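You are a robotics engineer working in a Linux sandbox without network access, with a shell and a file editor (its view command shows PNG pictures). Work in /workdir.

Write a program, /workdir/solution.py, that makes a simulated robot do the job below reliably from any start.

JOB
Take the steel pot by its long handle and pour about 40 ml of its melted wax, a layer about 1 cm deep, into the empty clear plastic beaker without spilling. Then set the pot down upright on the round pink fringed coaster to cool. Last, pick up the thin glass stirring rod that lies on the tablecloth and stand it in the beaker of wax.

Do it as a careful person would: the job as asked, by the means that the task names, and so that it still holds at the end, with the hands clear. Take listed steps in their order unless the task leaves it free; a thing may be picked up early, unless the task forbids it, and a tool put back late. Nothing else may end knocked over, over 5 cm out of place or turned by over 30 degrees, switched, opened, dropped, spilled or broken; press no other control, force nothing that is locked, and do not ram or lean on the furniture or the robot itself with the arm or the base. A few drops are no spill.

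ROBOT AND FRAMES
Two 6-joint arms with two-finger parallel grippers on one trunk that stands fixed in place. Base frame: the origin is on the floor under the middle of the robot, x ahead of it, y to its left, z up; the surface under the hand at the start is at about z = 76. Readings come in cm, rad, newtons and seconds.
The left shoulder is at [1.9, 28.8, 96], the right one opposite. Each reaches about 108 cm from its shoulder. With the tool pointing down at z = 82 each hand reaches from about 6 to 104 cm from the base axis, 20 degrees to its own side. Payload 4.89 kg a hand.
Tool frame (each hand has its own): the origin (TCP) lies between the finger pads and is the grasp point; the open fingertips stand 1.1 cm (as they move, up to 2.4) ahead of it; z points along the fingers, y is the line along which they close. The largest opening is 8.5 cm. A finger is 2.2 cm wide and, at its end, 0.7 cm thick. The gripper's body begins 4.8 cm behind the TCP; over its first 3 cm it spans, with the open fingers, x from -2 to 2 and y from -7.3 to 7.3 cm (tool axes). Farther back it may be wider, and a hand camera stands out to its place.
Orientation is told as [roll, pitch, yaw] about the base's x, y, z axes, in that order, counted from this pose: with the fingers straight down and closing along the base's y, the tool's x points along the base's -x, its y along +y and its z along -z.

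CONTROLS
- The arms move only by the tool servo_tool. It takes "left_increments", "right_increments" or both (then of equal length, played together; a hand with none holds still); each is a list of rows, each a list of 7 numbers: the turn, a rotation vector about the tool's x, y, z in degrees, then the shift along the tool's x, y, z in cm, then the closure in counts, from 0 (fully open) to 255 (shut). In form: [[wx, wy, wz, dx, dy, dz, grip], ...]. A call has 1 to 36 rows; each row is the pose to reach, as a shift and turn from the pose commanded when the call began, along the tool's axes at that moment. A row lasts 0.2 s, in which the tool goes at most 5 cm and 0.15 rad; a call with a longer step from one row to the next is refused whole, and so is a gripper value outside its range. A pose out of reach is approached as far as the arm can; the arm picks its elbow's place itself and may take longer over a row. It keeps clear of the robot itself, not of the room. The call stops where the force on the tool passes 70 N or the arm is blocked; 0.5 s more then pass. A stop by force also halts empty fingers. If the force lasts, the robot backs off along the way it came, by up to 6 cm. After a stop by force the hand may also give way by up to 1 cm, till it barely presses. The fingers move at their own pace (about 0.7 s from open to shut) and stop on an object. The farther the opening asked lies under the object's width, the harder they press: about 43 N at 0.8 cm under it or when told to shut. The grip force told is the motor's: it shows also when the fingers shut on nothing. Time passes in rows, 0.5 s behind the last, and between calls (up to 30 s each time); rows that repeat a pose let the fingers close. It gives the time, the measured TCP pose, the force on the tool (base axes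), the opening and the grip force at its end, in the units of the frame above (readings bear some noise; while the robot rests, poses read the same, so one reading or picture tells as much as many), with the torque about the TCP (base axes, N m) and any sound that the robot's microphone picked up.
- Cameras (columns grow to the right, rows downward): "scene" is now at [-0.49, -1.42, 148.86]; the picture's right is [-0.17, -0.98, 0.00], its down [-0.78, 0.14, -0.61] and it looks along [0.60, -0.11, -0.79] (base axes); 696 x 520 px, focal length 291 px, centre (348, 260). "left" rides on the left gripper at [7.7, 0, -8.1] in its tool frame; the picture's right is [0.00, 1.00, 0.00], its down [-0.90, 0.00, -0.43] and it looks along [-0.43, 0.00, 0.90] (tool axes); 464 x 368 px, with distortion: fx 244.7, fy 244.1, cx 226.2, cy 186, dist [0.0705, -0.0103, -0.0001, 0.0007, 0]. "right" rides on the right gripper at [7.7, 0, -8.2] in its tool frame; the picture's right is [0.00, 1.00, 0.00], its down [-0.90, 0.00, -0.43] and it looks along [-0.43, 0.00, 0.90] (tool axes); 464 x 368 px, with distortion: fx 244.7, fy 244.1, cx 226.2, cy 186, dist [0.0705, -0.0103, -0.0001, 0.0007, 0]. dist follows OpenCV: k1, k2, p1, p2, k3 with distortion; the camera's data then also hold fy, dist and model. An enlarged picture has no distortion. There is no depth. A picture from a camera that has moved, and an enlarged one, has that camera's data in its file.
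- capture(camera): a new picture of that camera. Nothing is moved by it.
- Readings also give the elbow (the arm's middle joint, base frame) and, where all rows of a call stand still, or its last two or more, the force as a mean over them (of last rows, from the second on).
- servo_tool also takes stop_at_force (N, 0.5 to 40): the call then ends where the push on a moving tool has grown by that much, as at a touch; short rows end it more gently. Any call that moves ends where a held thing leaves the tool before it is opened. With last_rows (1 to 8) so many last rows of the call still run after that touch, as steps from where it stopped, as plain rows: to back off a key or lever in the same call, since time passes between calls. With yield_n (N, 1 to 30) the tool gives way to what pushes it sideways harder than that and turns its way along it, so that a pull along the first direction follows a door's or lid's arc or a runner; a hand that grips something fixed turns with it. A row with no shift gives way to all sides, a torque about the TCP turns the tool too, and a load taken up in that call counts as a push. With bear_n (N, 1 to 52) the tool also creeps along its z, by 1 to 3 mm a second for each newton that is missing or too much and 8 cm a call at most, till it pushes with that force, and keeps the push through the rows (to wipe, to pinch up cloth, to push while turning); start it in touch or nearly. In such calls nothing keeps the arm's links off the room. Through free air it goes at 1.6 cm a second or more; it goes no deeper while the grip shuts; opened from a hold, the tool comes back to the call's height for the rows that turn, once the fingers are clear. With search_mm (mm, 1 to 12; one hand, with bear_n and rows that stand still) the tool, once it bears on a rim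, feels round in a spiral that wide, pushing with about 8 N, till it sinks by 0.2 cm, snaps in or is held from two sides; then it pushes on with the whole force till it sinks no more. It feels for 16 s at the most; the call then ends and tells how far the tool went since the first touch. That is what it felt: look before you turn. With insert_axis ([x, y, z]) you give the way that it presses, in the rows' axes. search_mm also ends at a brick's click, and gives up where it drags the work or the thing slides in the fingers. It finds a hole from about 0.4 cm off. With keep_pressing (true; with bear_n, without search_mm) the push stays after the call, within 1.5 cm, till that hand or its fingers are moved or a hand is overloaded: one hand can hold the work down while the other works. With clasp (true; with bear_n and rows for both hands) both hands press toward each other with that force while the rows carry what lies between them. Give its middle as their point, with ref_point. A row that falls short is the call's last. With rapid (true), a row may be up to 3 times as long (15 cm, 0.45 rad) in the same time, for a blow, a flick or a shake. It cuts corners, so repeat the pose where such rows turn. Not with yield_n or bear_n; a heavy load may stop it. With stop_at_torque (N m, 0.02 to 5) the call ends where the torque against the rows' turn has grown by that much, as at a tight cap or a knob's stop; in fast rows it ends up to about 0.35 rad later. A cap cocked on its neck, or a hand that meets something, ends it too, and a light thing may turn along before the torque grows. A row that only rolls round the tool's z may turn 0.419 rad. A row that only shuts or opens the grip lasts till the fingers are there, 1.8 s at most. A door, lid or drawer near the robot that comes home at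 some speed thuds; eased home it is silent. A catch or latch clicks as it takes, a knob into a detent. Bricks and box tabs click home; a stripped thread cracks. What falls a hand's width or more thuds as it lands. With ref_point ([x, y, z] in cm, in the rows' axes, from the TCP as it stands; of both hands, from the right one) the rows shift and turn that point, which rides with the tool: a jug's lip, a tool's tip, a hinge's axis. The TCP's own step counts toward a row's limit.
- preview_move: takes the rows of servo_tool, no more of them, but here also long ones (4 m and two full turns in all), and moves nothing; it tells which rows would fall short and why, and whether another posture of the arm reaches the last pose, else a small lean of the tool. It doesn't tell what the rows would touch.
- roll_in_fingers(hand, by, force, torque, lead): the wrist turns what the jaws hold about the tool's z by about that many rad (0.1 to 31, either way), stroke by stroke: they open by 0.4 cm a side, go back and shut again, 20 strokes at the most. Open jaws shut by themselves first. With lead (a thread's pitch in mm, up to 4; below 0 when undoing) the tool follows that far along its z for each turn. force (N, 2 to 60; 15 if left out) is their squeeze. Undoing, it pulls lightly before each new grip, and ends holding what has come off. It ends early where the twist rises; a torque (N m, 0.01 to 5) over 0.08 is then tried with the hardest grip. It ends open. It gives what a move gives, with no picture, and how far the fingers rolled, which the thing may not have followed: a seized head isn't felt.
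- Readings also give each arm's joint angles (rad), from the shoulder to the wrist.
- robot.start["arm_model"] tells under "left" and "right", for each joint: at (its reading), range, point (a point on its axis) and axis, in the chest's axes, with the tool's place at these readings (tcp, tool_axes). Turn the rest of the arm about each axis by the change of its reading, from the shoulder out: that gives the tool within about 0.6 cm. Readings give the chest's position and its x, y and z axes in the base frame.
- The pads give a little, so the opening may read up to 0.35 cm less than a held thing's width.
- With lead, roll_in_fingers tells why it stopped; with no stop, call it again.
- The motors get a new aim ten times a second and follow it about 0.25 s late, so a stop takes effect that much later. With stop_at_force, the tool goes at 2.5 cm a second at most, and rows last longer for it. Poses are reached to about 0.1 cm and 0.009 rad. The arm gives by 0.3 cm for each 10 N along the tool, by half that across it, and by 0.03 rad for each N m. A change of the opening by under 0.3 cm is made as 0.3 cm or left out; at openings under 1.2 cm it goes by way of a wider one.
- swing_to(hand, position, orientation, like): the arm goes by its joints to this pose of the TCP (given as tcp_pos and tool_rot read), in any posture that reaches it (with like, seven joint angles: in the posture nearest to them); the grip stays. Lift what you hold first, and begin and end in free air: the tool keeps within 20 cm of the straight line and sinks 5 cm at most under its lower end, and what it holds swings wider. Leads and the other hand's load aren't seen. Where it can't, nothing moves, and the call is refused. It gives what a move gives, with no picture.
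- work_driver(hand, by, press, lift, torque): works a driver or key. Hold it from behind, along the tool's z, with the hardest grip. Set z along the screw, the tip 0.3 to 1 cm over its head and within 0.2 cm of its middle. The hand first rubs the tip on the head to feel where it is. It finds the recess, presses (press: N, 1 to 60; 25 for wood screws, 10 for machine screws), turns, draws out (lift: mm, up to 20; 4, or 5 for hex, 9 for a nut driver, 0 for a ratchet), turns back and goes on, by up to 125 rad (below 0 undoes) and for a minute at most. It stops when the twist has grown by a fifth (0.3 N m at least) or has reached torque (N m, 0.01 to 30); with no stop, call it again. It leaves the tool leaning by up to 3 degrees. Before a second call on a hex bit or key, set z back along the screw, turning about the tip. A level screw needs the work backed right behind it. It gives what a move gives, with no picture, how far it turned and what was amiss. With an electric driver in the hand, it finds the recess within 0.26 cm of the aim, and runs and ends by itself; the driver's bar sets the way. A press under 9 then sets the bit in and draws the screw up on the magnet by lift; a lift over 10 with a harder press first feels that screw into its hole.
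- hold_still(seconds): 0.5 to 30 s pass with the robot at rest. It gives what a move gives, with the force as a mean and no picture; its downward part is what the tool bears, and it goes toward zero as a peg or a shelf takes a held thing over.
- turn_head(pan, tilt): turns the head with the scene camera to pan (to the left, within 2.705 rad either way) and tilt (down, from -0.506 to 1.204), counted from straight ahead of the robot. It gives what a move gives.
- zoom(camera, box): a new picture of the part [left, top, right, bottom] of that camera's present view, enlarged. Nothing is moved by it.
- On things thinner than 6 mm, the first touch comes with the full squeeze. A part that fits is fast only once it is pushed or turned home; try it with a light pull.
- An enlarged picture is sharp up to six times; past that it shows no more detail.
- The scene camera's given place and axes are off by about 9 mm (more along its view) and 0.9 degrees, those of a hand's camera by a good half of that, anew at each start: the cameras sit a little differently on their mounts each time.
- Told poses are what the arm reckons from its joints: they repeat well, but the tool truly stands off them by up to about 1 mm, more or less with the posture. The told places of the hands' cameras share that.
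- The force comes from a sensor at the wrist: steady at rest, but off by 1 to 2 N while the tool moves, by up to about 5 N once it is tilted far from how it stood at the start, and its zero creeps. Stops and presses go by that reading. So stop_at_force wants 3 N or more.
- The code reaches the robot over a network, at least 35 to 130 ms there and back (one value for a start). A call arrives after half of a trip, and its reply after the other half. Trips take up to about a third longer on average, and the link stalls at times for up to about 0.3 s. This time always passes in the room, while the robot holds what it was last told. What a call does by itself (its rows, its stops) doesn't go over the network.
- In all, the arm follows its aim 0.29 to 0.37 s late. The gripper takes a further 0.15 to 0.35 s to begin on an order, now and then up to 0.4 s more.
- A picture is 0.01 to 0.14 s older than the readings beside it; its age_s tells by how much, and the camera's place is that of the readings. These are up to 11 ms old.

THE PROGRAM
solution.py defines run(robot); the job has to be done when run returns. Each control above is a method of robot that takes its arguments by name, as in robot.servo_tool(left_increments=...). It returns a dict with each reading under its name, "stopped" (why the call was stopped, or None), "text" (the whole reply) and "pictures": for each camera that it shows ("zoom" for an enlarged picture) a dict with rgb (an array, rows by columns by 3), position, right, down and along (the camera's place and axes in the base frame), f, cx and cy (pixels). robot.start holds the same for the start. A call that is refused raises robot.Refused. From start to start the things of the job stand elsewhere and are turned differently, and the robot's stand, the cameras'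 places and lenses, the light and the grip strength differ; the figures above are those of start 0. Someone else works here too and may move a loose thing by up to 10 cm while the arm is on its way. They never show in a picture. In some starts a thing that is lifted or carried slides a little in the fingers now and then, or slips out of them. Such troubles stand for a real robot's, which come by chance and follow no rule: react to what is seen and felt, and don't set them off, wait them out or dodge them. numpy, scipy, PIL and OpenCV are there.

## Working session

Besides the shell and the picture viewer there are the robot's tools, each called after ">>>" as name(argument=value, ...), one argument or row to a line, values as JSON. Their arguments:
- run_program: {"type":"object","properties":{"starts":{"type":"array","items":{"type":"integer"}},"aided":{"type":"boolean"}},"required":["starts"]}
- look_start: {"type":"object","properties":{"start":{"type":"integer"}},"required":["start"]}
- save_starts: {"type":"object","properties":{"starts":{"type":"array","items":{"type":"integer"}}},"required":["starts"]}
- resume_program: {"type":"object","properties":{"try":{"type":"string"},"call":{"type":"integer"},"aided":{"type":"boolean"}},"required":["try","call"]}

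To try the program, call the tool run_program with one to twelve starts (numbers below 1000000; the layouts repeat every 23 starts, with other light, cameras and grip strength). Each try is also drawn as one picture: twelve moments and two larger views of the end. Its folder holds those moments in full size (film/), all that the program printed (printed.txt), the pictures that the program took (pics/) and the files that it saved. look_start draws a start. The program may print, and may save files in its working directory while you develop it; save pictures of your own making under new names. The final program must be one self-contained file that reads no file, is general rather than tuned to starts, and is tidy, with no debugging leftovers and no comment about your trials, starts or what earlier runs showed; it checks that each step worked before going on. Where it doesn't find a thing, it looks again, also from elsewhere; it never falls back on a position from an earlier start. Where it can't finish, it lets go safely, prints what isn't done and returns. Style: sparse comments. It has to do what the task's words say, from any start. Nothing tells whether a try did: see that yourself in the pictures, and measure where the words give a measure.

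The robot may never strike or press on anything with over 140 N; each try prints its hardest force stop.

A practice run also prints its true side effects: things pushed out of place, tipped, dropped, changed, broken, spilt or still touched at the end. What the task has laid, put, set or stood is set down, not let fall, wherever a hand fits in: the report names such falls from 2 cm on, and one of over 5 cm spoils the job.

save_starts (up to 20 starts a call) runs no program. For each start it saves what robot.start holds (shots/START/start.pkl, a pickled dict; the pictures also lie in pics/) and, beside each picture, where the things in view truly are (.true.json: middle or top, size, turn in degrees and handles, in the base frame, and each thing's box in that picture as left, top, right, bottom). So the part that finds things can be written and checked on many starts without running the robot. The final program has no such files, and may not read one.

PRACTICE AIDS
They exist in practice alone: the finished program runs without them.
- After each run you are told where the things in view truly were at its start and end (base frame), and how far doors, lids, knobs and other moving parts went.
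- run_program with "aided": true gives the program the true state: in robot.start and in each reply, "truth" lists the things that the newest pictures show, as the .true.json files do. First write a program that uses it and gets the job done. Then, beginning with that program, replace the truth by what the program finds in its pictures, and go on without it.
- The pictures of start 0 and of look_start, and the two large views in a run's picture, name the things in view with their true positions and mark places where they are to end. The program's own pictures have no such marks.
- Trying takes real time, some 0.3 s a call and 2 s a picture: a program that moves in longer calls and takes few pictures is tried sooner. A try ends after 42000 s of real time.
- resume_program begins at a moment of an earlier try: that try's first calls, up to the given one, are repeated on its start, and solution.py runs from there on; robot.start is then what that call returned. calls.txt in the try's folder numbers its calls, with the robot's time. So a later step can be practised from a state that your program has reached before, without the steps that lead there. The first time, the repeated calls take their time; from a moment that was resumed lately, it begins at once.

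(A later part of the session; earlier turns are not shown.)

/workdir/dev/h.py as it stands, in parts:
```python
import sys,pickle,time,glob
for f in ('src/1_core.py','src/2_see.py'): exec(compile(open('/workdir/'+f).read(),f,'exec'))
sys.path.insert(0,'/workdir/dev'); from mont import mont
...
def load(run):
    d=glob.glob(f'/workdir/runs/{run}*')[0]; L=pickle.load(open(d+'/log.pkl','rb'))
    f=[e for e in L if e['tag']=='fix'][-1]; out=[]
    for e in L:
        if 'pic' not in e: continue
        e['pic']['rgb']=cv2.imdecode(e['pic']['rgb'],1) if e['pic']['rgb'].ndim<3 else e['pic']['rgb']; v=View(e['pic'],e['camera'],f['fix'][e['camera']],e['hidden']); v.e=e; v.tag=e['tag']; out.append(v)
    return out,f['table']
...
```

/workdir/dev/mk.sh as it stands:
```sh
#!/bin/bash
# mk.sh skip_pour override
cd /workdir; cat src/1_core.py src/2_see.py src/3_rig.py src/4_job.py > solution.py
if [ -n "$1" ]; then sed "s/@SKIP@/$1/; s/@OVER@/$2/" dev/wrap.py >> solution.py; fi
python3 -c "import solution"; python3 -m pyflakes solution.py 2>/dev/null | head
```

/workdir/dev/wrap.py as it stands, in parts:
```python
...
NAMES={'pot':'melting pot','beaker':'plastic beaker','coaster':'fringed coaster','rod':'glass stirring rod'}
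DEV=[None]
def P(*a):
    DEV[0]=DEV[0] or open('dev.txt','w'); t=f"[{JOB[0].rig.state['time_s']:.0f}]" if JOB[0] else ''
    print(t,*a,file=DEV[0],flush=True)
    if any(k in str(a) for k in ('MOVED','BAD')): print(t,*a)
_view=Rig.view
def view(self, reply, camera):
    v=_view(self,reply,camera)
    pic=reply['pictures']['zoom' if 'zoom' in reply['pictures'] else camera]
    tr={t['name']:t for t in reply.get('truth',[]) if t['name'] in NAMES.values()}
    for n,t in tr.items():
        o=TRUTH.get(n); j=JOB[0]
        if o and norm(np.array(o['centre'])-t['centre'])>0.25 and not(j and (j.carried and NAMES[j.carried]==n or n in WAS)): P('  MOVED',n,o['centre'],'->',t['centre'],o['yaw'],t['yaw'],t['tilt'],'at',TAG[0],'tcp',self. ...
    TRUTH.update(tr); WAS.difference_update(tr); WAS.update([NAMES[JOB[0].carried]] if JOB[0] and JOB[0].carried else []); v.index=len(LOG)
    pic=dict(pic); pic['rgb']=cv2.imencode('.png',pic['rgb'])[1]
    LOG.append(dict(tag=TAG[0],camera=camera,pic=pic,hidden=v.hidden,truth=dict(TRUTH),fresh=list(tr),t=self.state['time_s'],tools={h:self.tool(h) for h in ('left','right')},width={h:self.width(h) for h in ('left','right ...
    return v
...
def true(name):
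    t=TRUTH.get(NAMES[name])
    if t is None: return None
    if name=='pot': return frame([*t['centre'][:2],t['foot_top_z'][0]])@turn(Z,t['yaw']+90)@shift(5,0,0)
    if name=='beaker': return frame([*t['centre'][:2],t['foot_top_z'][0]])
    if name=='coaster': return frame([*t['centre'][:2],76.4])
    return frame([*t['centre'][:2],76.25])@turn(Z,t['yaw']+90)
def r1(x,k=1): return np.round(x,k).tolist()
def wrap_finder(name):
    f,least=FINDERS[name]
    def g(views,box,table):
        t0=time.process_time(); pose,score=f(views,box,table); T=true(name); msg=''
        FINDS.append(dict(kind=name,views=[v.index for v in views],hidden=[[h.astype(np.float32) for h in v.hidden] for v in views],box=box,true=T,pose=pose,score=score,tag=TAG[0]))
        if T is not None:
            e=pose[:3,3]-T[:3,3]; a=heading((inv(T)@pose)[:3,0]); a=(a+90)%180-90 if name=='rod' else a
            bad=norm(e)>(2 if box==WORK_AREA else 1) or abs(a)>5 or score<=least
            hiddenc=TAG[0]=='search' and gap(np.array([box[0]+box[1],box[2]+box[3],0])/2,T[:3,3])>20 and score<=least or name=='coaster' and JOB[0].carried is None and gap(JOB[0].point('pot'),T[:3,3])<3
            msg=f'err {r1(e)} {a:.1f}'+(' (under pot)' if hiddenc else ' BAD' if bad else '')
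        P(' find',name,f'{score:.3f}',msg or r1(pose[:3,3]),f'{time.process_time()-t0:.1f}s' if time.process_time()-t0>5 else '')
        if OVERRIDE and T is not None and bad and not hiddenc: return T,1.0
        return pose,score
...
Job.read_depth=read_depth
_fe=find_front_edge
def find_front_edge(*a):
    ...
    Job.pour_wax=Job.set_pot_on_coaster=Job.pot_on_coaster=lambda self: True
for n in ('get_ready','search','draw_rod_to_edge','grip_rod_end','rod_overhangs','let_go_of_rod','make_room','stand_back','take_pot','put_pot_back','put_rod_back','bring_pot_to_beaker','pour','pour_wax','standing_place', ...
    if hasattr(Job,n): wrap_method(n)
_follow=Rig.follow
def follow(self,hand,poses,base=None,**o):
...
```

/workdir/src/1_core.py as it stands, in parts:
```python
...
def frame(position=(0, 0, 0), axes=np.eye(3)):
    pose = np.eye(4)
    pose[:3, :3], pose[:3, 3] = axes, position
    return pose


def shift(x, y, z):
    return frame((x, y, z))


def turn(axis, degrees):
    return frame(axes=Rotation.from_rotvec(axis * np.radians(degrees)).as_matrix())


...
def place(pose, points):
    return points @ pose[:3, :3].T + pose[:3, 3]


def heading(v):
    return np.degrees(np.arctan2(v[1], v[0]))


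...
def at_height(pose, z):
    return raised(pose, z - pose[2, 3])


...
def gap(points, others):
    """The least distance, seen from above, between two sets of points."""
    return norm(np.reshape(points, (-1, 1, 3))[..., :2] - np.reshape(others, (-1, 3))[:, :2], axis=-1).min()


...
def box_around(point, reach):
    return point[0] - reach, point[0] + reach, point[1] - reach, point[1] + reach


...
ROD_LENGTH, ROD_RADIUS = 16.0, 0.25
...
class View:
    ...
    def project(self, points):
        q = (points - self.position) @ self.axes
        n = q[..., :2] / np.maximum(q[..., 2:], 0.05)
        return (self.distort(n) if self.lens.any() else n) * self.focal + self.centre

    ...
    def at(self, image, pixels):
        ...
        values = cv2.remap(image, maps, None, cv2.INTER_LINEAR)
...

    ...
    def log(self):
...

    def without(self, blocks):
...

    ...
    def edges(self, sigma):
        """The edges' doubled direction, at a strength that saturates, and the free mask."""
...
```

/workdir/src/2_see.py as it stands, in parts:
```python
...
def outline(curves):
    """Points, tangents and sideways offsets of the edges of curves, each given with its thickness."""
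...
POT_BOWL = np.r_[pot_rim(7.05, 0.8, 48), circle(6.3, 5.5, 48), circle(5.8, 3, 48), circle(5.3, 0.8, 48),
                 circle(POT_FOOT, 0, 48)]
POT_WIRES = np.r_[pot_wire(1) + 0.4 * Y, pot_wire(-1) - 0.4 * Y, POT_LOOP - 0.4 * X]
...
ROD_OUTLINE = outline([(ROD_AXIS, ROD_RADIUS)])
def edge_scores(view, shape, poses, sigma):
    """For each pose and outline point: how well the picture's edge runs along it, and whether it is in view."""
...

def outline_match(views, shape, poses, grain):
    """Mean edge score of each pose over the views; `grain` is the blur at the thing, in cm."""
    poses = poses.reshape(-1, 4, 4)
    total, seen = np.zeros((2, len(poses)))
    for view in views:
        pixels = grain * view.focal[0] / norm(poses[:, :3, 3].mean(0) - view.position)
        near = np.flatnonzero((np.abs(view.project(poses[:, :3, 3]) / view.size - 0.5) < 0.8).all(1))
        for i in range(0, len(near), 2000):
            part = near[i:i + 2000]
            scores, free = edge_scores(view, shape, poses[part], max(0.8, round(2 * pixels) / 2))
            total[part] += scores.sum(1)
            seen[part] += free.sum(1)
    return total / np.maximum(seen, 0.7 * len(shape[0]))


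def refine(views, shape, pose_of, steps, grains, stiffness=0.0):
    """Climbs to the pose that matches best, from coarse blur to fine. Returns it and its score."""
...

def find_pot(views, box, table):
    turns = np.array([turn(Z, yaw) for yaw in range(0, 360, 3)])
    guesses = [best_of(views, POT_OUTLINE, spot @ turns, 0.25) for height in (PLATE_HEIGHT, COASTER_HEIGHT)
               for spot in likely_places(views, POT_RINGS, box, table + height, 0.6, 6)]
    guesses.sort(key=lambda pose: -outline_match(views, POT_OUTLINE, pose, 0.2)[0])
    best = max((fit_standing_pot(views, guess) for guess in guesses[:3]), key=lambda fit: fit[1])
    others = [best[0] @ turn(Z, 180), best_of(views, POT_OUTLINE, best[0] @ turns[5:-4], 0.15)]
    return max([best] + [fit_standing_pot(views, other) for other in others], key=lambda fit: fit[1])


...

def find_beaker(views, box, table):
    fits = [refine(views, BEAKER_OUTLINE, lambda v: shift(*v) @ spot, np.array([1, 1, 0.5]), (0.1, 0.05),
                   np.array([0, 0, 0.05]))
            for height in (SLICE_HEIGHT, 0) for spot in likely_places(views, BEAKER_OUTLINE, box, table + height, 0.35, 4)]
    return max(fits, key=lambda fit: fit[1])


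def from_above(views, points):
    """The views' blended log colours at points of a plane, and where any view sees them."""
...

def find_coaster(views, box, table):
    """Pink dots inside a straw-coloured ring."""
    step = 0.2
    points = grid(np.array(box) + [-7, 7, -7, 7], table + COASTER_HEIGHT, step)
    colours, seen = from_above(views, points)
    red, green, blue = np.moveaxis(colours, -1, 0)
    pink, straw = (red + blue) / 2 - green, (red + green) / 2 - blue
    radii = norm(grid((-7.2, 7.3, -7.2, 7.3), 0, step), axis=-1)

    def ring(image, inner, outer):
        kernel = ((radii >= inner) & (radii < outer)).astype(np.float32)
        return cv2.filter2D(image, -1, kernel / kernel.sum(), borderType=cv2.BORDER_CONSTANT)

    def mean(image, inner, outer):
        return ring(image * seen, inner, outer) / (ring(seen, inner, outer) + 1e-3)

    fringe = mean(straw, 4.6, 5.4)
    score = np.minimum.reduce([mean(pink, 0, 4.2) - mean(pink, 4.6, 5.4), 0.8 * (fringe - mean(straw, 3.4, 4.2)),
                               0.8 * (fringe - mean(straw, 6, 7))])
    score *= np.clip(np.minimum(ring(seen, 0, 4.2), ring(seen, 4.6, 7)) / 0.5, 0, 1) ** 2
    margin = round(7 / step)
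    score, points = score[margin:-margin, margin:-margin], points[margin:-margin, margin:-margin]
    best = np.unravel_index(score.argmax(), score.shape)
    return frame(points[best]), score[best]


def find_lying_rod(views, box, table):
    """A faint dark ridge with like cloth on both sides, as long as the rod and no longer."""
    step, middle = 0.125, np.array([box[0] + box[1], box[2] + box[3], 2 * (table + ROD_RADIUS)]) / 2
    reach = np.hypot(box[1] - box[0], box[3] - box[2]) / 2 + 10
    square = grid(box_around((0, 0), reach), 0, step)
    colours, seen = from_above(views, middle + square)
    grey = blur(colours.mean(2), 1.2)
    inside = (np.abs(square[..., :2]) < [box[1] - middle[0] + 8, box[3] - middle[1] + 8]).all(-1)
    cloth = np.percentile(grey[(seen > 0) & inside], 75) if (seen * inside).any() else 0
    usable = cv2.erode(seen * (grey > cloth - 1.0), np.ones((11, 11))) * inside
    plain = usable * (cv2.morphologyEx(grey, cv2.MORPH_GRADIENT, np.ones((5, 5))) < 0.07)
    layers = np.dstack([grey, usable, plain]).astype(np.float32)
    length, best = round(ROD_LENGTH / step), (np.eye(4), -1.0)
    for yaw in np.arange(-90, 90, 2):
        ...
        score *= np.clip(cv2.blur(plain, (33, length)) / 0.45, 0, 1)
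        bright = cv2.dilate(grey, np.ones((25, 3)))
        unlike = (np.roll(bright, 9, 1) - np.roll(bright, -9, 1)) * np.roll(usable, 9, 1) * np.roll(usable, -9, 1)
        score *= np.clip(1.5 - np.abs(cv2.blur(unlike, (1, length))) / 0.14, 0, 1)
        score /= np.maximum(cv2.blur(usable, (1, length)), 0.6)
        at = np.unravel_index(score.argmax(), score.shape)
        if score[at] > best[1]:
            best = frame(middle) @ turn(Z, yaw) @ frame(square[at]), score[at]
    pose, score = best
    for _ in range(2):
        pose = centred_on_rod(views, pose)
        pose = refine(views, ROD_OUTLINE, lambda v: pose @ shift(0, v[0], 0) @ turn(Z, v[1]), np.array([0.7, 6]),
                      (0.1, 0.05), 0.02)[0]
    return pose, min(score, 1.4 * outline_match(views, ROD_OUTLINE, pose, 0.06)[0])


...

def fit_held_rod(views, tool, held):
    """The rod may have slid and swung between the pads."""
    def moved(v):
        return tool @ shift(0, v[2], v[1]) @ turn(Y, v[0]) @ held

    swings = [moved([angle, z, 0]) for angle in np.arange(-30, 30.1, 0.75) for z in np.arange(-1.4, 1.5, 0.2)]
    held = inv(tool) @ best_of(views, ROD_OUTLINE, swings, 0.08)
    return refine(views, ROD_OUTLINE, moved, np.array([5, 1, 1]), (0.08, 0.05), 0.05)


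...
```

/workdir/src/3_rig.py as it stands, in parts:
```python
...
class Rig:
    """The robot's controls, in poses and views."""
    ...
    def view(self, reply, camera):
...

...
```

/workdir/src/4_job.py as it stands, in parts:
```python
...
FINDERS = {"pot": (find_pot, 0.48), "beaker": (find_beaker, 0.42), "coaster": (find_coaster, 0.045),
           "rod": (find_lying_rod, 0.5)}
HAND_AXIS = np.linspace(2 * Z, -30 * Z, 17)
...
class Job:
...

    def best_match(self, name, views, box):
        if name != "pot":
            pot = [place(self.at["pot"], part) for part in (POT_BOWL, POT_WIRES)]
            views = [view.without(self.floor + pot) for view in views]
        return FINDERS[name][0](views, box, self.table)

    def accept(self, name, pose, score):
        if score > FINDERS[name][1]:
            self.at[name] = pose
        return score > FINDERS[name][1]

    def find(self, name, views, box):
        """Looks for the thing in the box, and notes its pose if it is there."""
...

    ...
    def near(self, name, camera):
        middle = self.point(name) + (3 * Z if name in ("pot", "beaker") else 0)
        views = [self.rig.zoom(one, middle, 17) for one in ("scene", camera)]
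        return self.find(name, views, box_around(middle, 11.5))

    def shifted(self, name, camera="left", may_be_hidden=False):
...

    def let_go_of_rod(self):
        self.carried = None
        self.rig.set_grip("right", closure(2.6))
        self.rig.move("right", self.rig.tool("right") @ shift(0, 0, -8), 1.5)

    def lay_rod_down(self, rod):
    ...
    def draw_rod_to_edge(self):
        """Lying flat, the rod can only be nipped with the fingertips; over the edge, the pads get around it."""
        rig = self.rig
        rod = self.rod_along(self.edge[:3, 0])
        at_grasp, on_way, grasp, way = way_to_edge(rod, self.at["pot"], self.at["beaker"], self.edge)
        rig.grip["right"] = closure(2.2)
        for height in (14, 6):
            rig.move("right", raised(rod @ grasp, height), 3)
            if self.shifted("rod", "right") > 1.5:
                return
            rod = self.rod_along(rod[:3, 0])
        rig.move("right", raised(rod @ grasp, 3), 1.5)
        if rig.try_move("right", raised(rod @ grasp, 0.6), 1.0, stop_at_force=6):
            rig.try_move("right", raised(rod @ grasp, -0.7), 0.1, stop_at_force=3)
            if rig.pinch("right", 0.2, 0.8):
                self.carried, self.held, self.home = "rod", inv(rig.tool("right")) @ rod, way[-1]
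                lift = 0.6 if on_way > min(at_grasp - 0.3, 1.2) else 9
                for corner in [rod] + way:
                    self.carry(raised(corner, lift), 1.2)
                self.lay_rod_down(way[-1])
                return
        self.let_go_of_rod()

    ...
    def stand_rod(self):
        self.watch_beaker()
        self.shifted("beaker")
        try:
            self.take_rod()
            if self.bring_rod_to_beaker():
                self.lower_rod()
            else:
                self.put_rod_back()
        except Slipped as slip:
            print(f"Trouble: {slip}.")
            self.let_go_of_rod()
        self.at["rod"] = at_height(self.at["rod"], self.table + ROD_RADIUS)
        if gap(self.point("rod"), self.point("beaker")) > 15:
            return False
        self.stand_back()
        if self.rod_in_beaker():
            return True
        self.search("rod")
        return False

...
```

View /workdir/view/a.png

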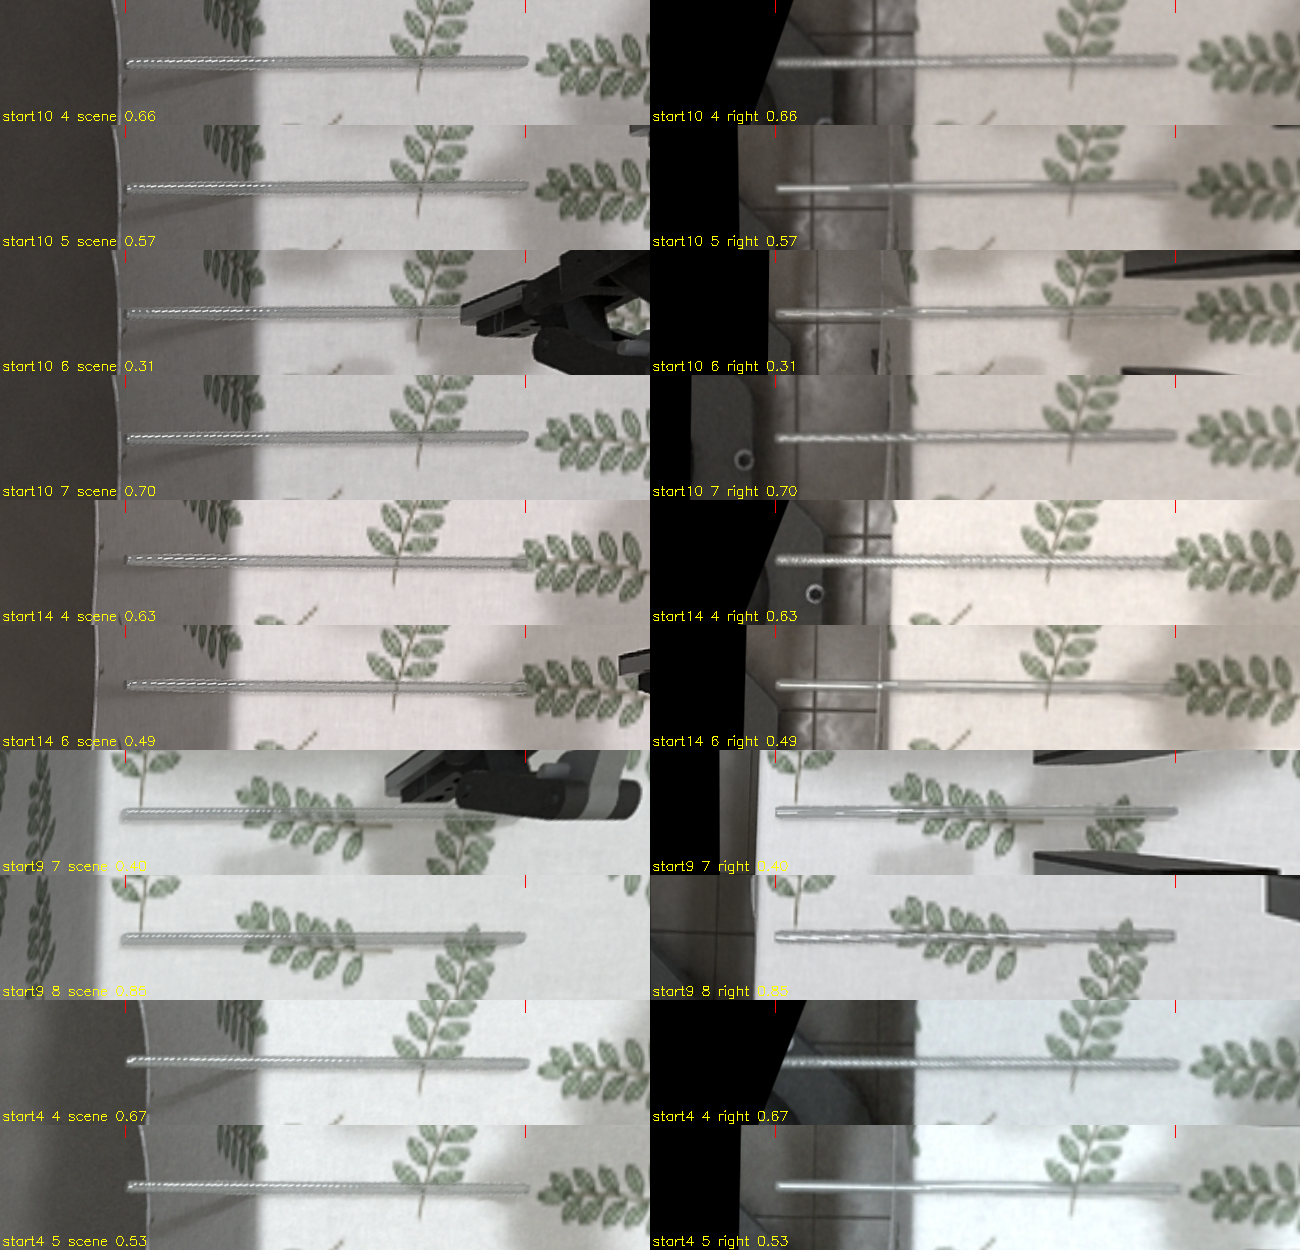

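```bash
cd /workdir && python3 - <<'E'
def sub(s,a,b):
    assert s.count(a)==1,(s.count(a),a); return s.replace(a,b)
def between(s,a,b,new):
    i=s.index(a); j=s.index(b,i); return s[:i]+new+s[j:]
p='src/2_see.py'; s=open(p).read()
s=between(s,"    pose, score = best\n    for _ in range(2):","def fit_held_rod",'''    pose, match = fit_lying_rod(views, best[0])
    return pose, min(match, 0.8 * best[1])


def fit_lying_rod(views, pose):
    def aligned(pose):
        return refine(views, ROD_OUTLINE, lambda v: pose @ shift(0, v[0], 0) @ turn(Z, v[1]), np.array([0.7, 6]),
                      (0.1, 0.05), 0.02)

    for _ in range(2):
        pose = centred_on_rod(views, aligned(pose)[0])
    return aligned(pose)


def centred_on_rod(views, pose):
    """Slides the pose along the rod to where it covers most of the rod's two edges."""
    along = np.arange(-15, 15, 0.1)
    shape = outline([(along[:, None] * X, ROD_RADIUS)])
    total, seen = np.sum([edge_scores(view, shape, pose, blur_at(view, pose[:3, 3], 0.05)) for view in views], 0)
    gain = (total - 0.25 * seen).reshape(2, -1).sum(0) / np.maximum(seen.reshape(2, -1).sum(0), 2)
    cover = np.convolve(gain, np.ones(round(ROD_LENGTH / 0.1)), "same")
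    cover[np.abs(along) > 7] = -np.inf
    return pose @ shift(along[cover > cover.max() - 0.5].mean(), 0, 0)


''')
s=sub(s,'''        pixels = grain * view.focal[0] / norm(poses[:, :3, 3].mean(0) - view.position)
''','''        sigma = blur_at(view, poses[:, :3, 3].mean(0), grain)
''')
s=sub(s,"poses[part], max(0.8, round(2 * pixels) / 2))","poses[part], sigma)")
s=sub(s,"def outline_match(",'''def blur_at(view, point, grain):
    return max(0.8, round(2 * grain * view.focal[0] / norm(point - view.position)) / 2)


def outline_match(''')
s=sub(s,"def find_pot(views, box, table):","def find_pot(views, box, table, floor):")
s=sub(s,"def find_beaker(views, box, table):\n","def find_beaker(views, box, table, floor):\n    views = [view.without(floor) for view in views]\n")
s=sub(s,"def find_coaster(views, box, table):","def find_coaster(views, box, table, floor):")
s=sub(s,'''    colours, seen = from_above(views, points)
    red,''','''    colours, seen = from_above([view.without(floor) for view in views], points)
    red,''')
s=sub(s,"def find_lying_rod(views, box, table):","def find_lying_rod(views, box, table, floor):")
s=sub(s,"from_above(views, middle + square)","from_above([view.without(floor) for view in views], middle + square)")
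open(p,'w').write(s)
E
cat >> dev/h.py <<'E'
def finds(run):
    d=glob.glob(f'/workdir/runs/{run}*')[0]; V,table=load(run); L=pickle.load(open(d+'/log.pkl','rb')); it=iter(V)
    byi={i:next(it) for i,e in enumerate(L) if 'pic' in e}
    F=pickle.load(open(d+'/finds.pkl','rb'))
    for f in F: f['vs']=[byi[i] for i in f['views']]
    return F,table
E
cat > /tmp/m7.py <<'E'
exec(open('/workdir/dev/h.py').read())
rng=np.random.default_rng(0)
for run in ['021_start%d'%k for k in (4,7,9,10,13,14)]+['017_start%d'%k for k in (8,10,4,9,7)]:
    F,table=finds(run); out=[]; ab=[]
    for f in [f for f in F if f['kind']=='rod' and f['true'] is not None][:9]:
        T=at_height(f['true'],table+.25)
        if not any((np.abs(v.project(T[:3,3])/v.size-.5)<.45).all() for v in f['vs']) or T[0,3]>70: continue
        g=T@shift(rng.uniform(-3,3),rng.uniform(-.2,.2),0)@turn(Z,rng.uniform(-1.5,1.5))
        p,s=fit_lying_rod(f['vs'],g); e=inv(T)@p
        out.append(f"{s:.2f}({e[0,3]:.1f},{e[1,3]:.1f},{heading(e[:3,0]):.0f})")
        ab.append(fit_lying_rod(f['vs'],T@shift(0,rng.choice([-5,-3,2,4]),0))[1])
    print(run,' '.join(out),'absent',round(max(ab),2),flush=True)
E
time python3 /tmp/m7.py
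```

```text
021_start4 0.51(0.1,0.1,1) 0.61(0.0,0.0,-0) 0.54(0.1,0.0,-0) 0.63(0.2,-0.0,-0) 0.78(0.1,0.0,1) 0.76(0.1,0.0,1) 0.74(0.1,-0.0,0) 0.79(0.1,0.0,1) 0.78(0.1,0.0,1) absent 0.76
021_start7 0.57(0.1,-0.0,1) 0.61(0.1,-0.0,-0) 0.54(0.1,-0.0,-0) 0.60(0.1,-0.0,-0) 0.53(0.2,-0.0,-0) 0.58(0.1,-0.0,-0) 0.83(-0.0,0.0,-0) 0.87(0.0,0.0,-0) 0.84(-0.1,0.0,-0) absent 0.17
021_start9 0.58(0.0,-0.0,-0) 0.60(0.0,-0.0,-0) 0.55(0.1,-0.0,-0) 0.63(0.1,-0.0,0) 0.50(-0.0,0.2,0) 0.57(0.0,0.1,-1) 0.57(0.1,0.0,-0) 0.60(0.1,-0.0,-0) 0.61(0.1,-0.0,-0) absent 0.34
021_start10 0.60(0.0,0.0,0) 0.60(-0.0,0.0,0) 0.53(0.1,0.0,-0) 0.62(0.1,-0.0,-0) 0.74(0.1,0.0,-0) 0.71(0.1,-0.0,-0) 0.73(0.2,-0.0,-0) 0.75(0.1,-0.0,-0) 0.75(0.2,-0.0,0) absent 0.26
021_start13 0.52(0.0,-0.0,0) 0.57(-0.0,-0.0,-0) 0.53(0.0,-0.1,-0) 0.53(-0.1,0.2,2) 0.76(-0.1,0.0,0) 0.76(-0.1,0.0,0) 0.73(-0.1,-0.0,-0) 0.77(-0.0,-0.0,-0) 0.79(-0.1,0.0,0) absent 0.28
021_start14 0.55(0.1,-0.1,0) 0.58(0.1,-0.0,0) 0.54(0.2,-0.1,0) 0.66(0.2,-0.1,-0) 0.77(-0.1,0.0,1) 0.78(-0.1,0.0,1) 0.71(0.3,0.1,0) 0.78(-0.1,0.0,1) 0.78(-0.2,0.0,1) absent 0.16
017_start8 0.61(-0.0,-0.0,-0) 0.60(0.1,0.0,0) 0.62(0.1,-0.0,0) 0.60(0.1,0.0,-0) 0.54(0.1,-0.1,-1) 0.56(0.1,-0.0,-0) 0.42(0.2,-0.1,-3) absent 0.16
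017_start10 0.60(0.0,-0.0,0) 0.57(0.0,-0.0,0) 0.56(0.1,-0.0,-0) 0.58(0.0,0.0,0) 0.61(0.0,0.0,0) 0.60(0.1,0.0,-0) 0.59(0.1,0.0,-1) 0.63(0.1,0.0,-1) 0.59(0.1,-0.0,-1) absent 0.14
017_start4 0.51(0.1,0.1,1) absent 0.04
017_start9 0.60(-0.1,-0.0,-0) absent 0.01
017_start7 0.58(0.1,-0.0,0) 0.60(0.1,0.0,-0) 0.60(0.0,0.0,0) 0.59(0.1,0.0,-0) 0.60(0.1,-0.0,-0) 0.62(0.1,-0.1,0) 0.56(0.0,0.0,-0) absent 0.14
real	0m29.001s
user	0m27.381s
sys	0m0.648s
```

```bash
cd /workdir && python3 - <<'E'
def sub(s,a,b):
    assert s.count(a)==1,(s.count(a),a); return s.replace(a,b)
def between(s,a,b,new):
    i=s.index(a); j=s.index(b,i); return s[:i]+new+s[j:]
p='src/4_job.py'; s=open(p).read()
s=sub(s,'"rod": (find_lying_rod, 0.5)}','"rod": (find_lying_rod, 0.4)}')
s=between(s,"    def best_match","    def accept",'''    def past_pot(self, views):
        return [view.without([place(self.at["pot"], part) for part in (POT_BOWL, POT_WIRES)]) for view in views]

    def best_match(self, name, views, box):
        return FINDERS[name][0](views if name == "pot" else self.past_pot(views), box, self.table, self.floor)

''')
s=sub(s,'''        return self.find(name, views, box_around(middle, 11.5))
''','''        if name == "rod" and self.accept(name, *fit_lying_rod(self.past_pot(views), self.at["rod"])):
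            return True
        return self.find(name, views, box_around(middle, 11.5))
''')
s=sub(s,"lift = 0.6 if","lift = 1.5 if")
s=sub(s,'''        self.at["rod"] = at_height(self.at["rod"], self.table + ROD_RADIUS)
        if gap(''','''        if gap(''')
s=sub(s,'''    def let_go_of_rod(self):
        self.carried = None
''','''    def let_go_of_rod(self):
        rod = self.at["rod"]
        self.carried = None
        self.at["rod"] = frame([*rod[:2, 3], self.table + ROD_RADIUS]) @ turn(Z, heading(rod[:3, 0]))
''')
open(p,'w').write(s)
p='dev/wrap.py'; s=open(p).read()
s=sub(s,"def g(views,box,table):","def g(views,box,table,floor):")
s=sub(s,"f(views,box,table); T","f(views,box,table,floor); T")
s=sub(s,"    if any(k in str(a) for k in ('MOVED','BAD')): print(t,*a)\n","    if any(k in str(a) for k in ('MOVED','BAD')) and len(SHOWN)<5: print(t,*a); SHOWN.append(1)\n")
s=sub(s,"DEV=[None]\n","DEV=[None]; SHOWN=[]\n")
s=sub(s,"_fe=find_front_edge",'''_fl=fit_lying_rod
def fit_lying_rod(views,g):
    pose,score=_fl(views,g); T=true('rod')
    if T is not None: P('  fit rod',f'{score:.2f}',r1(pose[:3,3]-T[:3,3]),r1((heading((inv(T)@pose)[:3,0])+90)%180-90))
    FINDS.append(dict(kind='rodfit',views=[v.index for v in views],guess=g,true=T,pose=pose,score=score,tag=TAG[0]))
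    return pose,score
_fe=find_front_edge''')
s=sub(s,"not(j and (j.carried and NAMES[j.carried]==n or n in WAS))","not(j and (j.carried and NAMES[j.carried]==n or n in WAS))")
s=sub(s,"_follow=Rig.follow",'''_carry=Job.carry
def carry(self,*a,**k):
    WAS.add(NAMES[self.carried]); return _carry(self,*a,**k)
Job.carry=carry
_follow=Rig.follow''')
s=sub(s,"'rod_overhangs',","")
open(p,'w').write(s)
E
dev/mk.sh 2 0
```

```text
(no output)
```

>>> run_program(
  starts=[10,4,9,13,14,15],
  aided=true,
)

```text
start 10: the program ran to its end; ended at 166 s after 87 calls; force stops 0; side effects: none; picture: runs/022_start10/film.png
truly, at the start (base frame, cm): melting pot middle [82.2, 16.2, 86.4], turned -90.0 degrees; plastic beaker middle [81.8, -0.5, 81.6], turned -132.0 degrees; fringed coaster middle [62.0, -2.2, 76.2], turned -60.0 degrees; glass stirring rod middle [48.0, -18.0, 76.2], turned -90.0 degrees; wax beaker top [81.8, -0.5, 77.5], turned -132.0 degrees; paper tissue middle [72.4, -15.2, 76.5], its own corners [[73.8, -10.4, 76.2], [73.4, -10.4, 76.2], [73.4, -10.4, 76.3], [73.8, -10.5, 76.4]], 28% lying open; paper tissue middle [73.1, -16.4, 76.7], its own corners [[73.5, -11.4, 76.6], [73.1, -11.4, 76.6], [73.1, -11.4, 76.7], [73.5, -11.5, 76.7]], 29% lying open; paper tissue middle [72.3, -13.7, 76.2], its own corners [[74.5, -9.2, 76.0], [74.1, -9.1, 76.1], [74.0, -9.1, 76.1], [74.4, -9.3, 76.2]], 29% lying open; power strip switch middle [66.9, 31.2, 79.0], turned to 12.0 degrees (shut -12.0, open 12.0)
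truly, at the end (base frame, cm): melting pot middle [82.2, 16.2, 86.4], turned -90.0 degrees; plastic beaker middle [81.8, -0.5, 81.6], turned -132.0 degrees; fringed coaster middle [62.0, -2.2, 76.2], turned -60.0 degrees; glass stirring rod middle [83.1, 0.5, 84.2], turned -40.0 degrees; wax beaker top [81.8, -0.5, 77.5], turned -132.0 degrees; empty tealight tin middle [79.9, 42.8, 87.0], turned -107.0 degrees
truly, parts that move: power strip switch turns from -12 (shut) to 12 (open) degrees: 12 at the start, 12 to 12 on the way, 12 at the end; heat dial turns from 0 (shut) to 180 (open) degrees: 0 at the start, 0 to 0 on the way, 0 at the end
depth 0.0 tilt 0

start 4: the program ran to its end; ended at 164 s after 87 calls; force stops 0; side effects: none; picture: runs/022_start4/film.png
truly, at the start (base frame, cm): melting pot middle [78.2, 12.4, 86.4], turned -109.0 degrees; plastic beaker middle [76.8, -5.5, 81.6], turned -132.0 degrees; fringed coaster middle [53.4, -2.4, 76.2], turned -114.0 degrees; glass stirring rod middle [43.0, -23.0, 76.2], turned -90.0 degrees; wax beaker top [76.8, -5.5, 77.5], turned -132.0 degrees; paper tissue middle [68.1, -21.4, 76.7], its own corners [[68.5, -16.4, 76.6], [68.1, -16.4, 76.6], [68.1, -16.4, 76.7], [68.5, -16.5, 76.7]], 29% lying open; paper tissue middle [67.4, -20.2, 76.5], its own corners [[68.8, -15.4, 76.2], [68.4, -15.4, 76.2], [68.4, -15.4, 76.3], [68.8, -15.5, 76.4]], 28% lying open; paper tissue middle [67.3, -18.7, 76.2], its own corners [[69.5, -14.2, 76.0], [69.1, -14.1, 76.1], [69.0, -14.1, 76.1], [69.4, -14.3, 76.2]], 29% lying open; wicked tealight tin middle [76.7, -28.1, 77.0], turned 4.0 degrees; wicked tealight tin middle [80.6, -28.1, 77.0], turned 17.0 degrees; glass votive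 candle middle [83.9, -43.0, 78.6], turned -84.0 degrees; wicked tealight tin middle [79.8, -24.3, 77.1], turned -157.0 degrees
truly, at the end (base frame, cm): melting pot middle [78.2, 12.4, 86.4], turned -109.0 degrees; plastic beaker middle [76.8, -5.5, 81.6], turned -132.0 degrees; fringed coaster middle [53.4, -2.4, 76.2], turned -114.0 degrees; glass stirring rod middle [78.1, -4.4, 84.2], turned 146.0 degrees; wax beaker top [76.8, -5.5, 77.5], turned -132.0 degrees; empty tealight tin middle [74.9, 37.8, 87.0], turned -107.0 degrees; empty tealight tin middle [75.0, 34.6, 85.5], turned -90.0 degrees; power strip switch middle [61.9, 26.2, 79.0], turned to 12.0 degrees (shut -12.0, open 12.0); empty tealight tin middle [77.5, 30.6, 86.8], turned -93.0 degrees; empty tealight tin middle [78.6, 35.2, 86.0], turned 172.0 degrees; empty tealight tin middle [80.1, 29.5, 87.2], turned -80.0 degrees; empty tealight tin middle [80.9, 38.1, 85.9], turned -103.0 degrees; empty tealight tin middle [82.1, 36.7, 87.3], turned -89.0 degrees; hot plate plug middle [70.0, 26.3, 79.0], turned -90.0 degrees; power strip middle [66.3, 26.3, 77.4], turned -90.0 degrees
truly, parts that move: power strip switch turns from -12 (shut) to 12 (open) degrees: 12 at the start, 12 to 12 on the way, 12 at the end; heat dial turns from 0 (shut) to 180 (open) degrees: 0 at the start, 0 to 0 on the way, 0 at the end
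depth 0.0 tilt 0

start 9: the program ran to its end; ended at 161 s after 84 calls; force stops 0; side effects: none; picture: runs/022_start9/film.png
truly, at the start (base frame, cm): melting pot middle [78.2, 12.4, 86.4], turned -109.0 degrees; plastic beaker middle [76.8, -5.5, 81.6], turned -132.0 degrees; fringed coaster middle [57.3, -1.4, 76.2], turned 87.0 degrees; glass stirring rod middle [43.0, -23.0, 76.2], turned -90.0 degrees; wax beaker top [76.8, -5.5, 77.5], turned -132.0 degrees; power strip switch middle [61.9, 26.2, 79.0], turned to 12.0 degrees (shut -12.0, open 12.0); empty tealight tin middle [77.5, 30.6, 86.8], turned -93.0 degrees; hot plate plug middle [70.0, 26.3, 79.0], turned -90.0 degrees; empty tealight tin middle [76.3, 30.2, 84.7], turned -74.0 degrees; empty tealight tin middle [80.1, 29.5, 87.2], turned -80.0 degrees; power strip middle [66.3, 26.3, 77.4], turned -90.0 degrees; empty tealight tin middle [75.0, 34.6, 85.5], turned -90.0 degrees; empty tealight tin middle [74.9, 37.8, 87.0], turned -107.0 degrees; hot plate cord middle [63.8, 20.7, 74.9]; empty tealight tin middle [82.9, 31.5, 87.8], turned -76.0 degrees; empty tealight tin middle [78.6, 35.2, 86.0], turned 172.0 degrees
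truly, at the end (base frame, cm): melting pot middle [78.2, 12.4, 86.4], turned -109.0 degrees; plastic beaker middle [76.8, -5.5, 81.6], turned -132.0 degrees; fringed coaster middle [57.3, -1.4, 76.2], turned 87.0 degrees; glass stirring rod middle [78.0, -4.3, 84.3], turned -82.0 degrees; wax beaker top [76.8, -5.5, 77.5], turned -132.0 degrees; empty tealight tin middle [74.9, 37.8, 87.0], turned -107.0 degrees; empty tealight tin middle [75.0, 34.6, 85.5], turned -90.0 degrees; power strip switch middle [61.9, 26.2, 79.0], turned to 12.0 degrees (shut -12.0, open 12.0); empty tealight tin middle [77.5, 30.6, 86.8], turned -93.0 degrees; empty tealight tin middle [78.6, 35.2, 86.0], turned 172.0 degrees; empty tealight tin middle [80.1, 29.5, 87.2], turned -80.0 degrees; empty tealight tin middle [80.9, 38.1, 85.9], turned -103.0 degrees; empty tealight tin middle [82.1, 36.7, 87.3], turned -89.0 degrees; hot plate plug middle [70.0, 26.3, 79.0], turned -90.0 degrees; power strip middle [66.3, 26.3, 77.4], turned -90.0 degrees
truly, parts that move: power strip switch turns from -12 (shut) to 12 (open) degrees: 12 at the start, 12 to 12 on the way, 12 at the end; heat dial turns from 0 (shut) to 180 (open) degrees: 0 at the start, 0 to 0 on the way, 0 at the end
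depth 0.0 tilt 0

start 13: the program ran to its end; ended at 214 s after 124 calls; force stops 0; side effects: none; picture: runs/022_start13/film.png
truly, at the start (base frame, cm): melting pot middle [78.2, 17.4, 86.4], turned -109.0 degrees; plastic beaker middle [76.8, -0.5, 81.6], turned -132.0 degrees; fringed coaster middle [52.0, -0.3, 76.2], turned -37.0 degrees; glass stirring rod middle [43.0, -18.0, 76.2], turned -90.0 degrees; wax beaker top [76.8, -0.5, 77.5], turned -132.0 degrees; power strip switch middle [61.9, 31.2, 79.0], turned to 12.0 degrees (shut -12.0, open 12.0); paper tissue middle [68.1, -16.4, 76.7], its own corners [[68.5, -11.4, 76.6], [68.1, -11.4, 76.6], [68.1, -11.4, 76.7], [68.5, -11.5, 76.7]], 29% lying open; paper tissue middle [67.4, -15.2, 76.5], its own corners [[68.8, -10.4, 76.2], [68.4, -10.4, 76.2], [68.4, -10.4, 76.3], [68.8, -10.5, 76.4]], 28% lying open; empty tealight tin middle [77.5, 35.6, 86.8], turned -93.0 degrees; empty tealight tin middle [80.1, 34.5, 87.2], turned -80.0 degrees; hot plate plug middle [70.0, 31.3, 79.0], turned -90.0 degrees; empty tealight tin middle [76.3, 35.2, 84.7], turned -74.0 degrees; paper tissue middle [67.3, -13.7, 76.2], its own corners [[69.5, -9.2, 76.0], [69.1, -9.1, 76.1], [69.0, -9.1, 76.1], [69.4, -9.3, 76.2]], 29% lying open
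truly, at the end (base frame, cm): melting pot middle [78.2, 17.4, 86.4], turned -109.0 degrees; plastic beaker middle [76.8, -0.5, 81.6], turned -132.0 degrees; fringed coaster middle [52.0, -0.3, 76.2], turned -37.0 degrees; glass stirring rod middle [78.0, 0.8, 84.2], turned -119.0 degrees; wax beaker top [76.8, -0.5, 77.5], turned -132.0 degrees; empty tealight tin middle [74.9, 42.8, 87.0], turned -107.0 degrees; power strip switch middle [61.9, 31.2, 79.0], turned to 12.0 degrees (shut -12.0, open 12.0); empty tealight tin middle [75.0, 39.6, 85.5], turned -90.0 degrees; empty tealight tin middle [77.5, 35.6, 86.8], turned -93.0 degrees; empty tealight tin middle [78.6, 40.2, 86.0], turned 172.0 degrees; hot plate plug middle [70.0, 31.3, 79.0], turned -90.0 degrees; empty tealight tin middle [80.1, 34.5, 87.2], turned -80.0 degrees; power strip middle [66.3, 31.3, 77.4], turned -90.0 degrees; empty tealight tin middle [82.1, 41.7, 87.3], turned -89.0 degrees; empty tealight tin middle [80.9, 43.1, 85.9], turned -103.0 degrees; empty tealight tin middle [82.9, 36.5, 87.8], turned -76.0 degrees
truly, parts that move: power strip switch turns from -12 (shut) to 12 (open) degrees: 12 at the start, 12 to 12 on the way, 12 at the end; heat dial turns from 0 (shut) to 180 (open) degrees: 0 at the start, 0 to 0 on the way, 0 at the end
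[120]   MOVED glass stirring rod [34.8, -17.6, 76.2] -> [40.6, -21.8, 76.2] 89.0 93.0 90 at take_rod tcp [ 41. -18.  96.]
depth 0.0 tilt 0

start 14: the program ran to its end; ended at 221 s after 129 calls; force stops 0; side effects: none; picture: runs/022_start14/film.png
truly, at the start (base frame, cm): melting pot middle [83.2, 22.4, 86.4], turned -109.0 degrees; plastic beaker middle [81.8, 4.5, 81.6], turned -132.0 degrees; fringed coaster middle [63.6, 2.5, 76.2], turned 68.0 degrees; glass stirring rod middle [48.0, -13.0, 76.2], turned -90.0 degrees; wax beaker top [81.8, 4.5, 77.5], turned -132.0 degrees; paper tissue middle [73.1, -11.4, 76.7], its own corners [[73.5, -6.4, 76.6], [73.1, -6.4, 76.6], [73.1, -6.4, 76.7], [73.5, -6.5, 76.7]], 29% lying open; paper tissue middle [72.4, -10.2, 76.5], its own corners [[73.8, -5.4, 76.2], [73.4, -5.4, 76.2], [73.4, -5.4, 76.3], [73.8, -5.5, 76.4]], 28% lying open; paper tissue middle [72.3, -8.7, 76.2], its own corners [[74.5, -4.2, 76.0], [74.1, -4.1, 76.1], [74.0, -4.1, 76.1], [74.4, -4.3, 76.2]], 29% lying open; wicked tealight tin middle [81.7, -18.1, 77.0], turned 4.0 degrees; wicked tealight tin middle [84.8, -14.3, 77.1], turned -157.0 degrees; wicked tealight tin middle [85.6, -18.1, 77.0], turned 17.0 degrees; wicked tealight tin middle [84.4, -10.3, 77.0], turned -57.0 degrees; wicked tealight tin middle [82.5, -6.8, 77.0], turned 126.0 degrees; glass votive candle middle [88.9, -33.0, 78.6], turned -84.0 degrees; wick holder stick middle [89.7, -20.6, 77.3], turned -164.0 degrees
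truly, at the end (base frame, cm): melting pot middle [83.2, 22.4, 86.4], turned -109.0 degrees; plastic beaker middle [81.8, 4.5, 81.6], turned -132.0 degrees; fringed coaster middle [63.6, 2.5, 76.2], turned 68.0 degrees; glass stirring rod middle [83.1, 5.7, 84.2], turned -171.0 degrees; wax beaker top [81.8, 4.5, 77.5], turned -132.0 degrees; empty tealight tin middle [79.9, 47.8, 87.0], turned -107.0 degrees; power strip middle [71.3, 36.3, 77.4], turned -90.0 degrees; empty tealight tin middle [82.5, 40.6, 86.8], turned -93.0 degrees; hot plate plug middle [75.0, 36.3, 79.0], turned -90.0 degrees
truly, parts that move: power strip switch turns from -12 (shut) to 12 (open) degrees: 12 at the start, 12 to 12 on the way, 12 at the end; heat dial turns from 0 (shut) to 180 (open) degrees: 0 at the start, 0 to 0 on the way, 0 at the end
[122]   MOVED glass stirring rod [39.8, -12.7, 76.2] -> [48.2, -16.1, 76.2] -90.0 -85.0 90 at take_rod tcp [ 46. -13.  96.]
depth 0.0 tilt 0

start 15: the program ran to its end; ended at 165 s after 84 calls; force stops 0; side effects: none; picture: runs/022_start15/film.png
truly, at the start (base frame, cm): melting pot middle [88.2, 17.4, 86.4], turned -109.0 degrees; plastic beaker middle [86.8, -0.5, 81.6], turned -132.0 degrees; fringed coaster middle [59.7, 1.7, 76.2], turned 37.0 degrees; glass stirring rod middle [53.0, -18.0, 76.2], turned -90.0 degrees; wax beaker top [86.8, -0.5, 77.5], turned -132.0 degrees; power strip switch middle [71.9, 31.2, 79.0], turned to 12.0 degrees (shut -12.0, open 12.0); empty tealight tin middle [87.5, 35.6, 86.8], turned -93.0 degrees; empty tealight tin middle [84.9, 42.8, 87.0], turned -107.0 degrees; empty tealight tin middle [86.3, 35.2, 84.7], turned -74.0 degrees; hot plate plug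 middle [80.0, 31.3, 79.0], turned -90.0 degrees; empty tealight tin middle [85.0, 39.6, 85.5], turned -90.0 degrees; empty tealight tin middle [85.3, 37.2, 84.0], turned -91.0 degrees; empty tealight tin middle [90.1, 34.5, 87.2], turned -80.0 degrees; power strip middle [76.3, 31.3, 77.4], turned -90.0 degrees; empty tealight tin middle [88.6, 40.2, 86.0], turned 172.0 degrees; empty tealight tin middle [86.8, 43.3, 85.7], turned -103.0 degrees
truly, at the end (base frame, cm): melting pot middle [88.2, 17.4, 86.4], turned -109.0 degrees; plastic beaker middle [86.8, -0.5, 81.6], turned -132.0 degrees; fringed coaster middle [59.7, 1.7, 76.2], turned 37.0 degrees; glass stirring rod middle [88.1, 0.6, 84.2], turned 146.0 degrees; wax beaker top [86.8, -0.5, 77.5], turned -132.0 degrees; power strip switch middle [71.9, 31.2, 79.0], turned to 12.0 degrees (shut -12.0, open 12.0)
truly, parts that move: power strip switch turns from -12 (shut) to 12 (open) degrees: 12 at the start, 12 to 12 on the way, 12 at the end; heat dial turns from 0 (shut) to 180 (open) degrees: 0 at the start, 0 to 0 on the way, 0 at the end
depth 0.0 tilt 0
```

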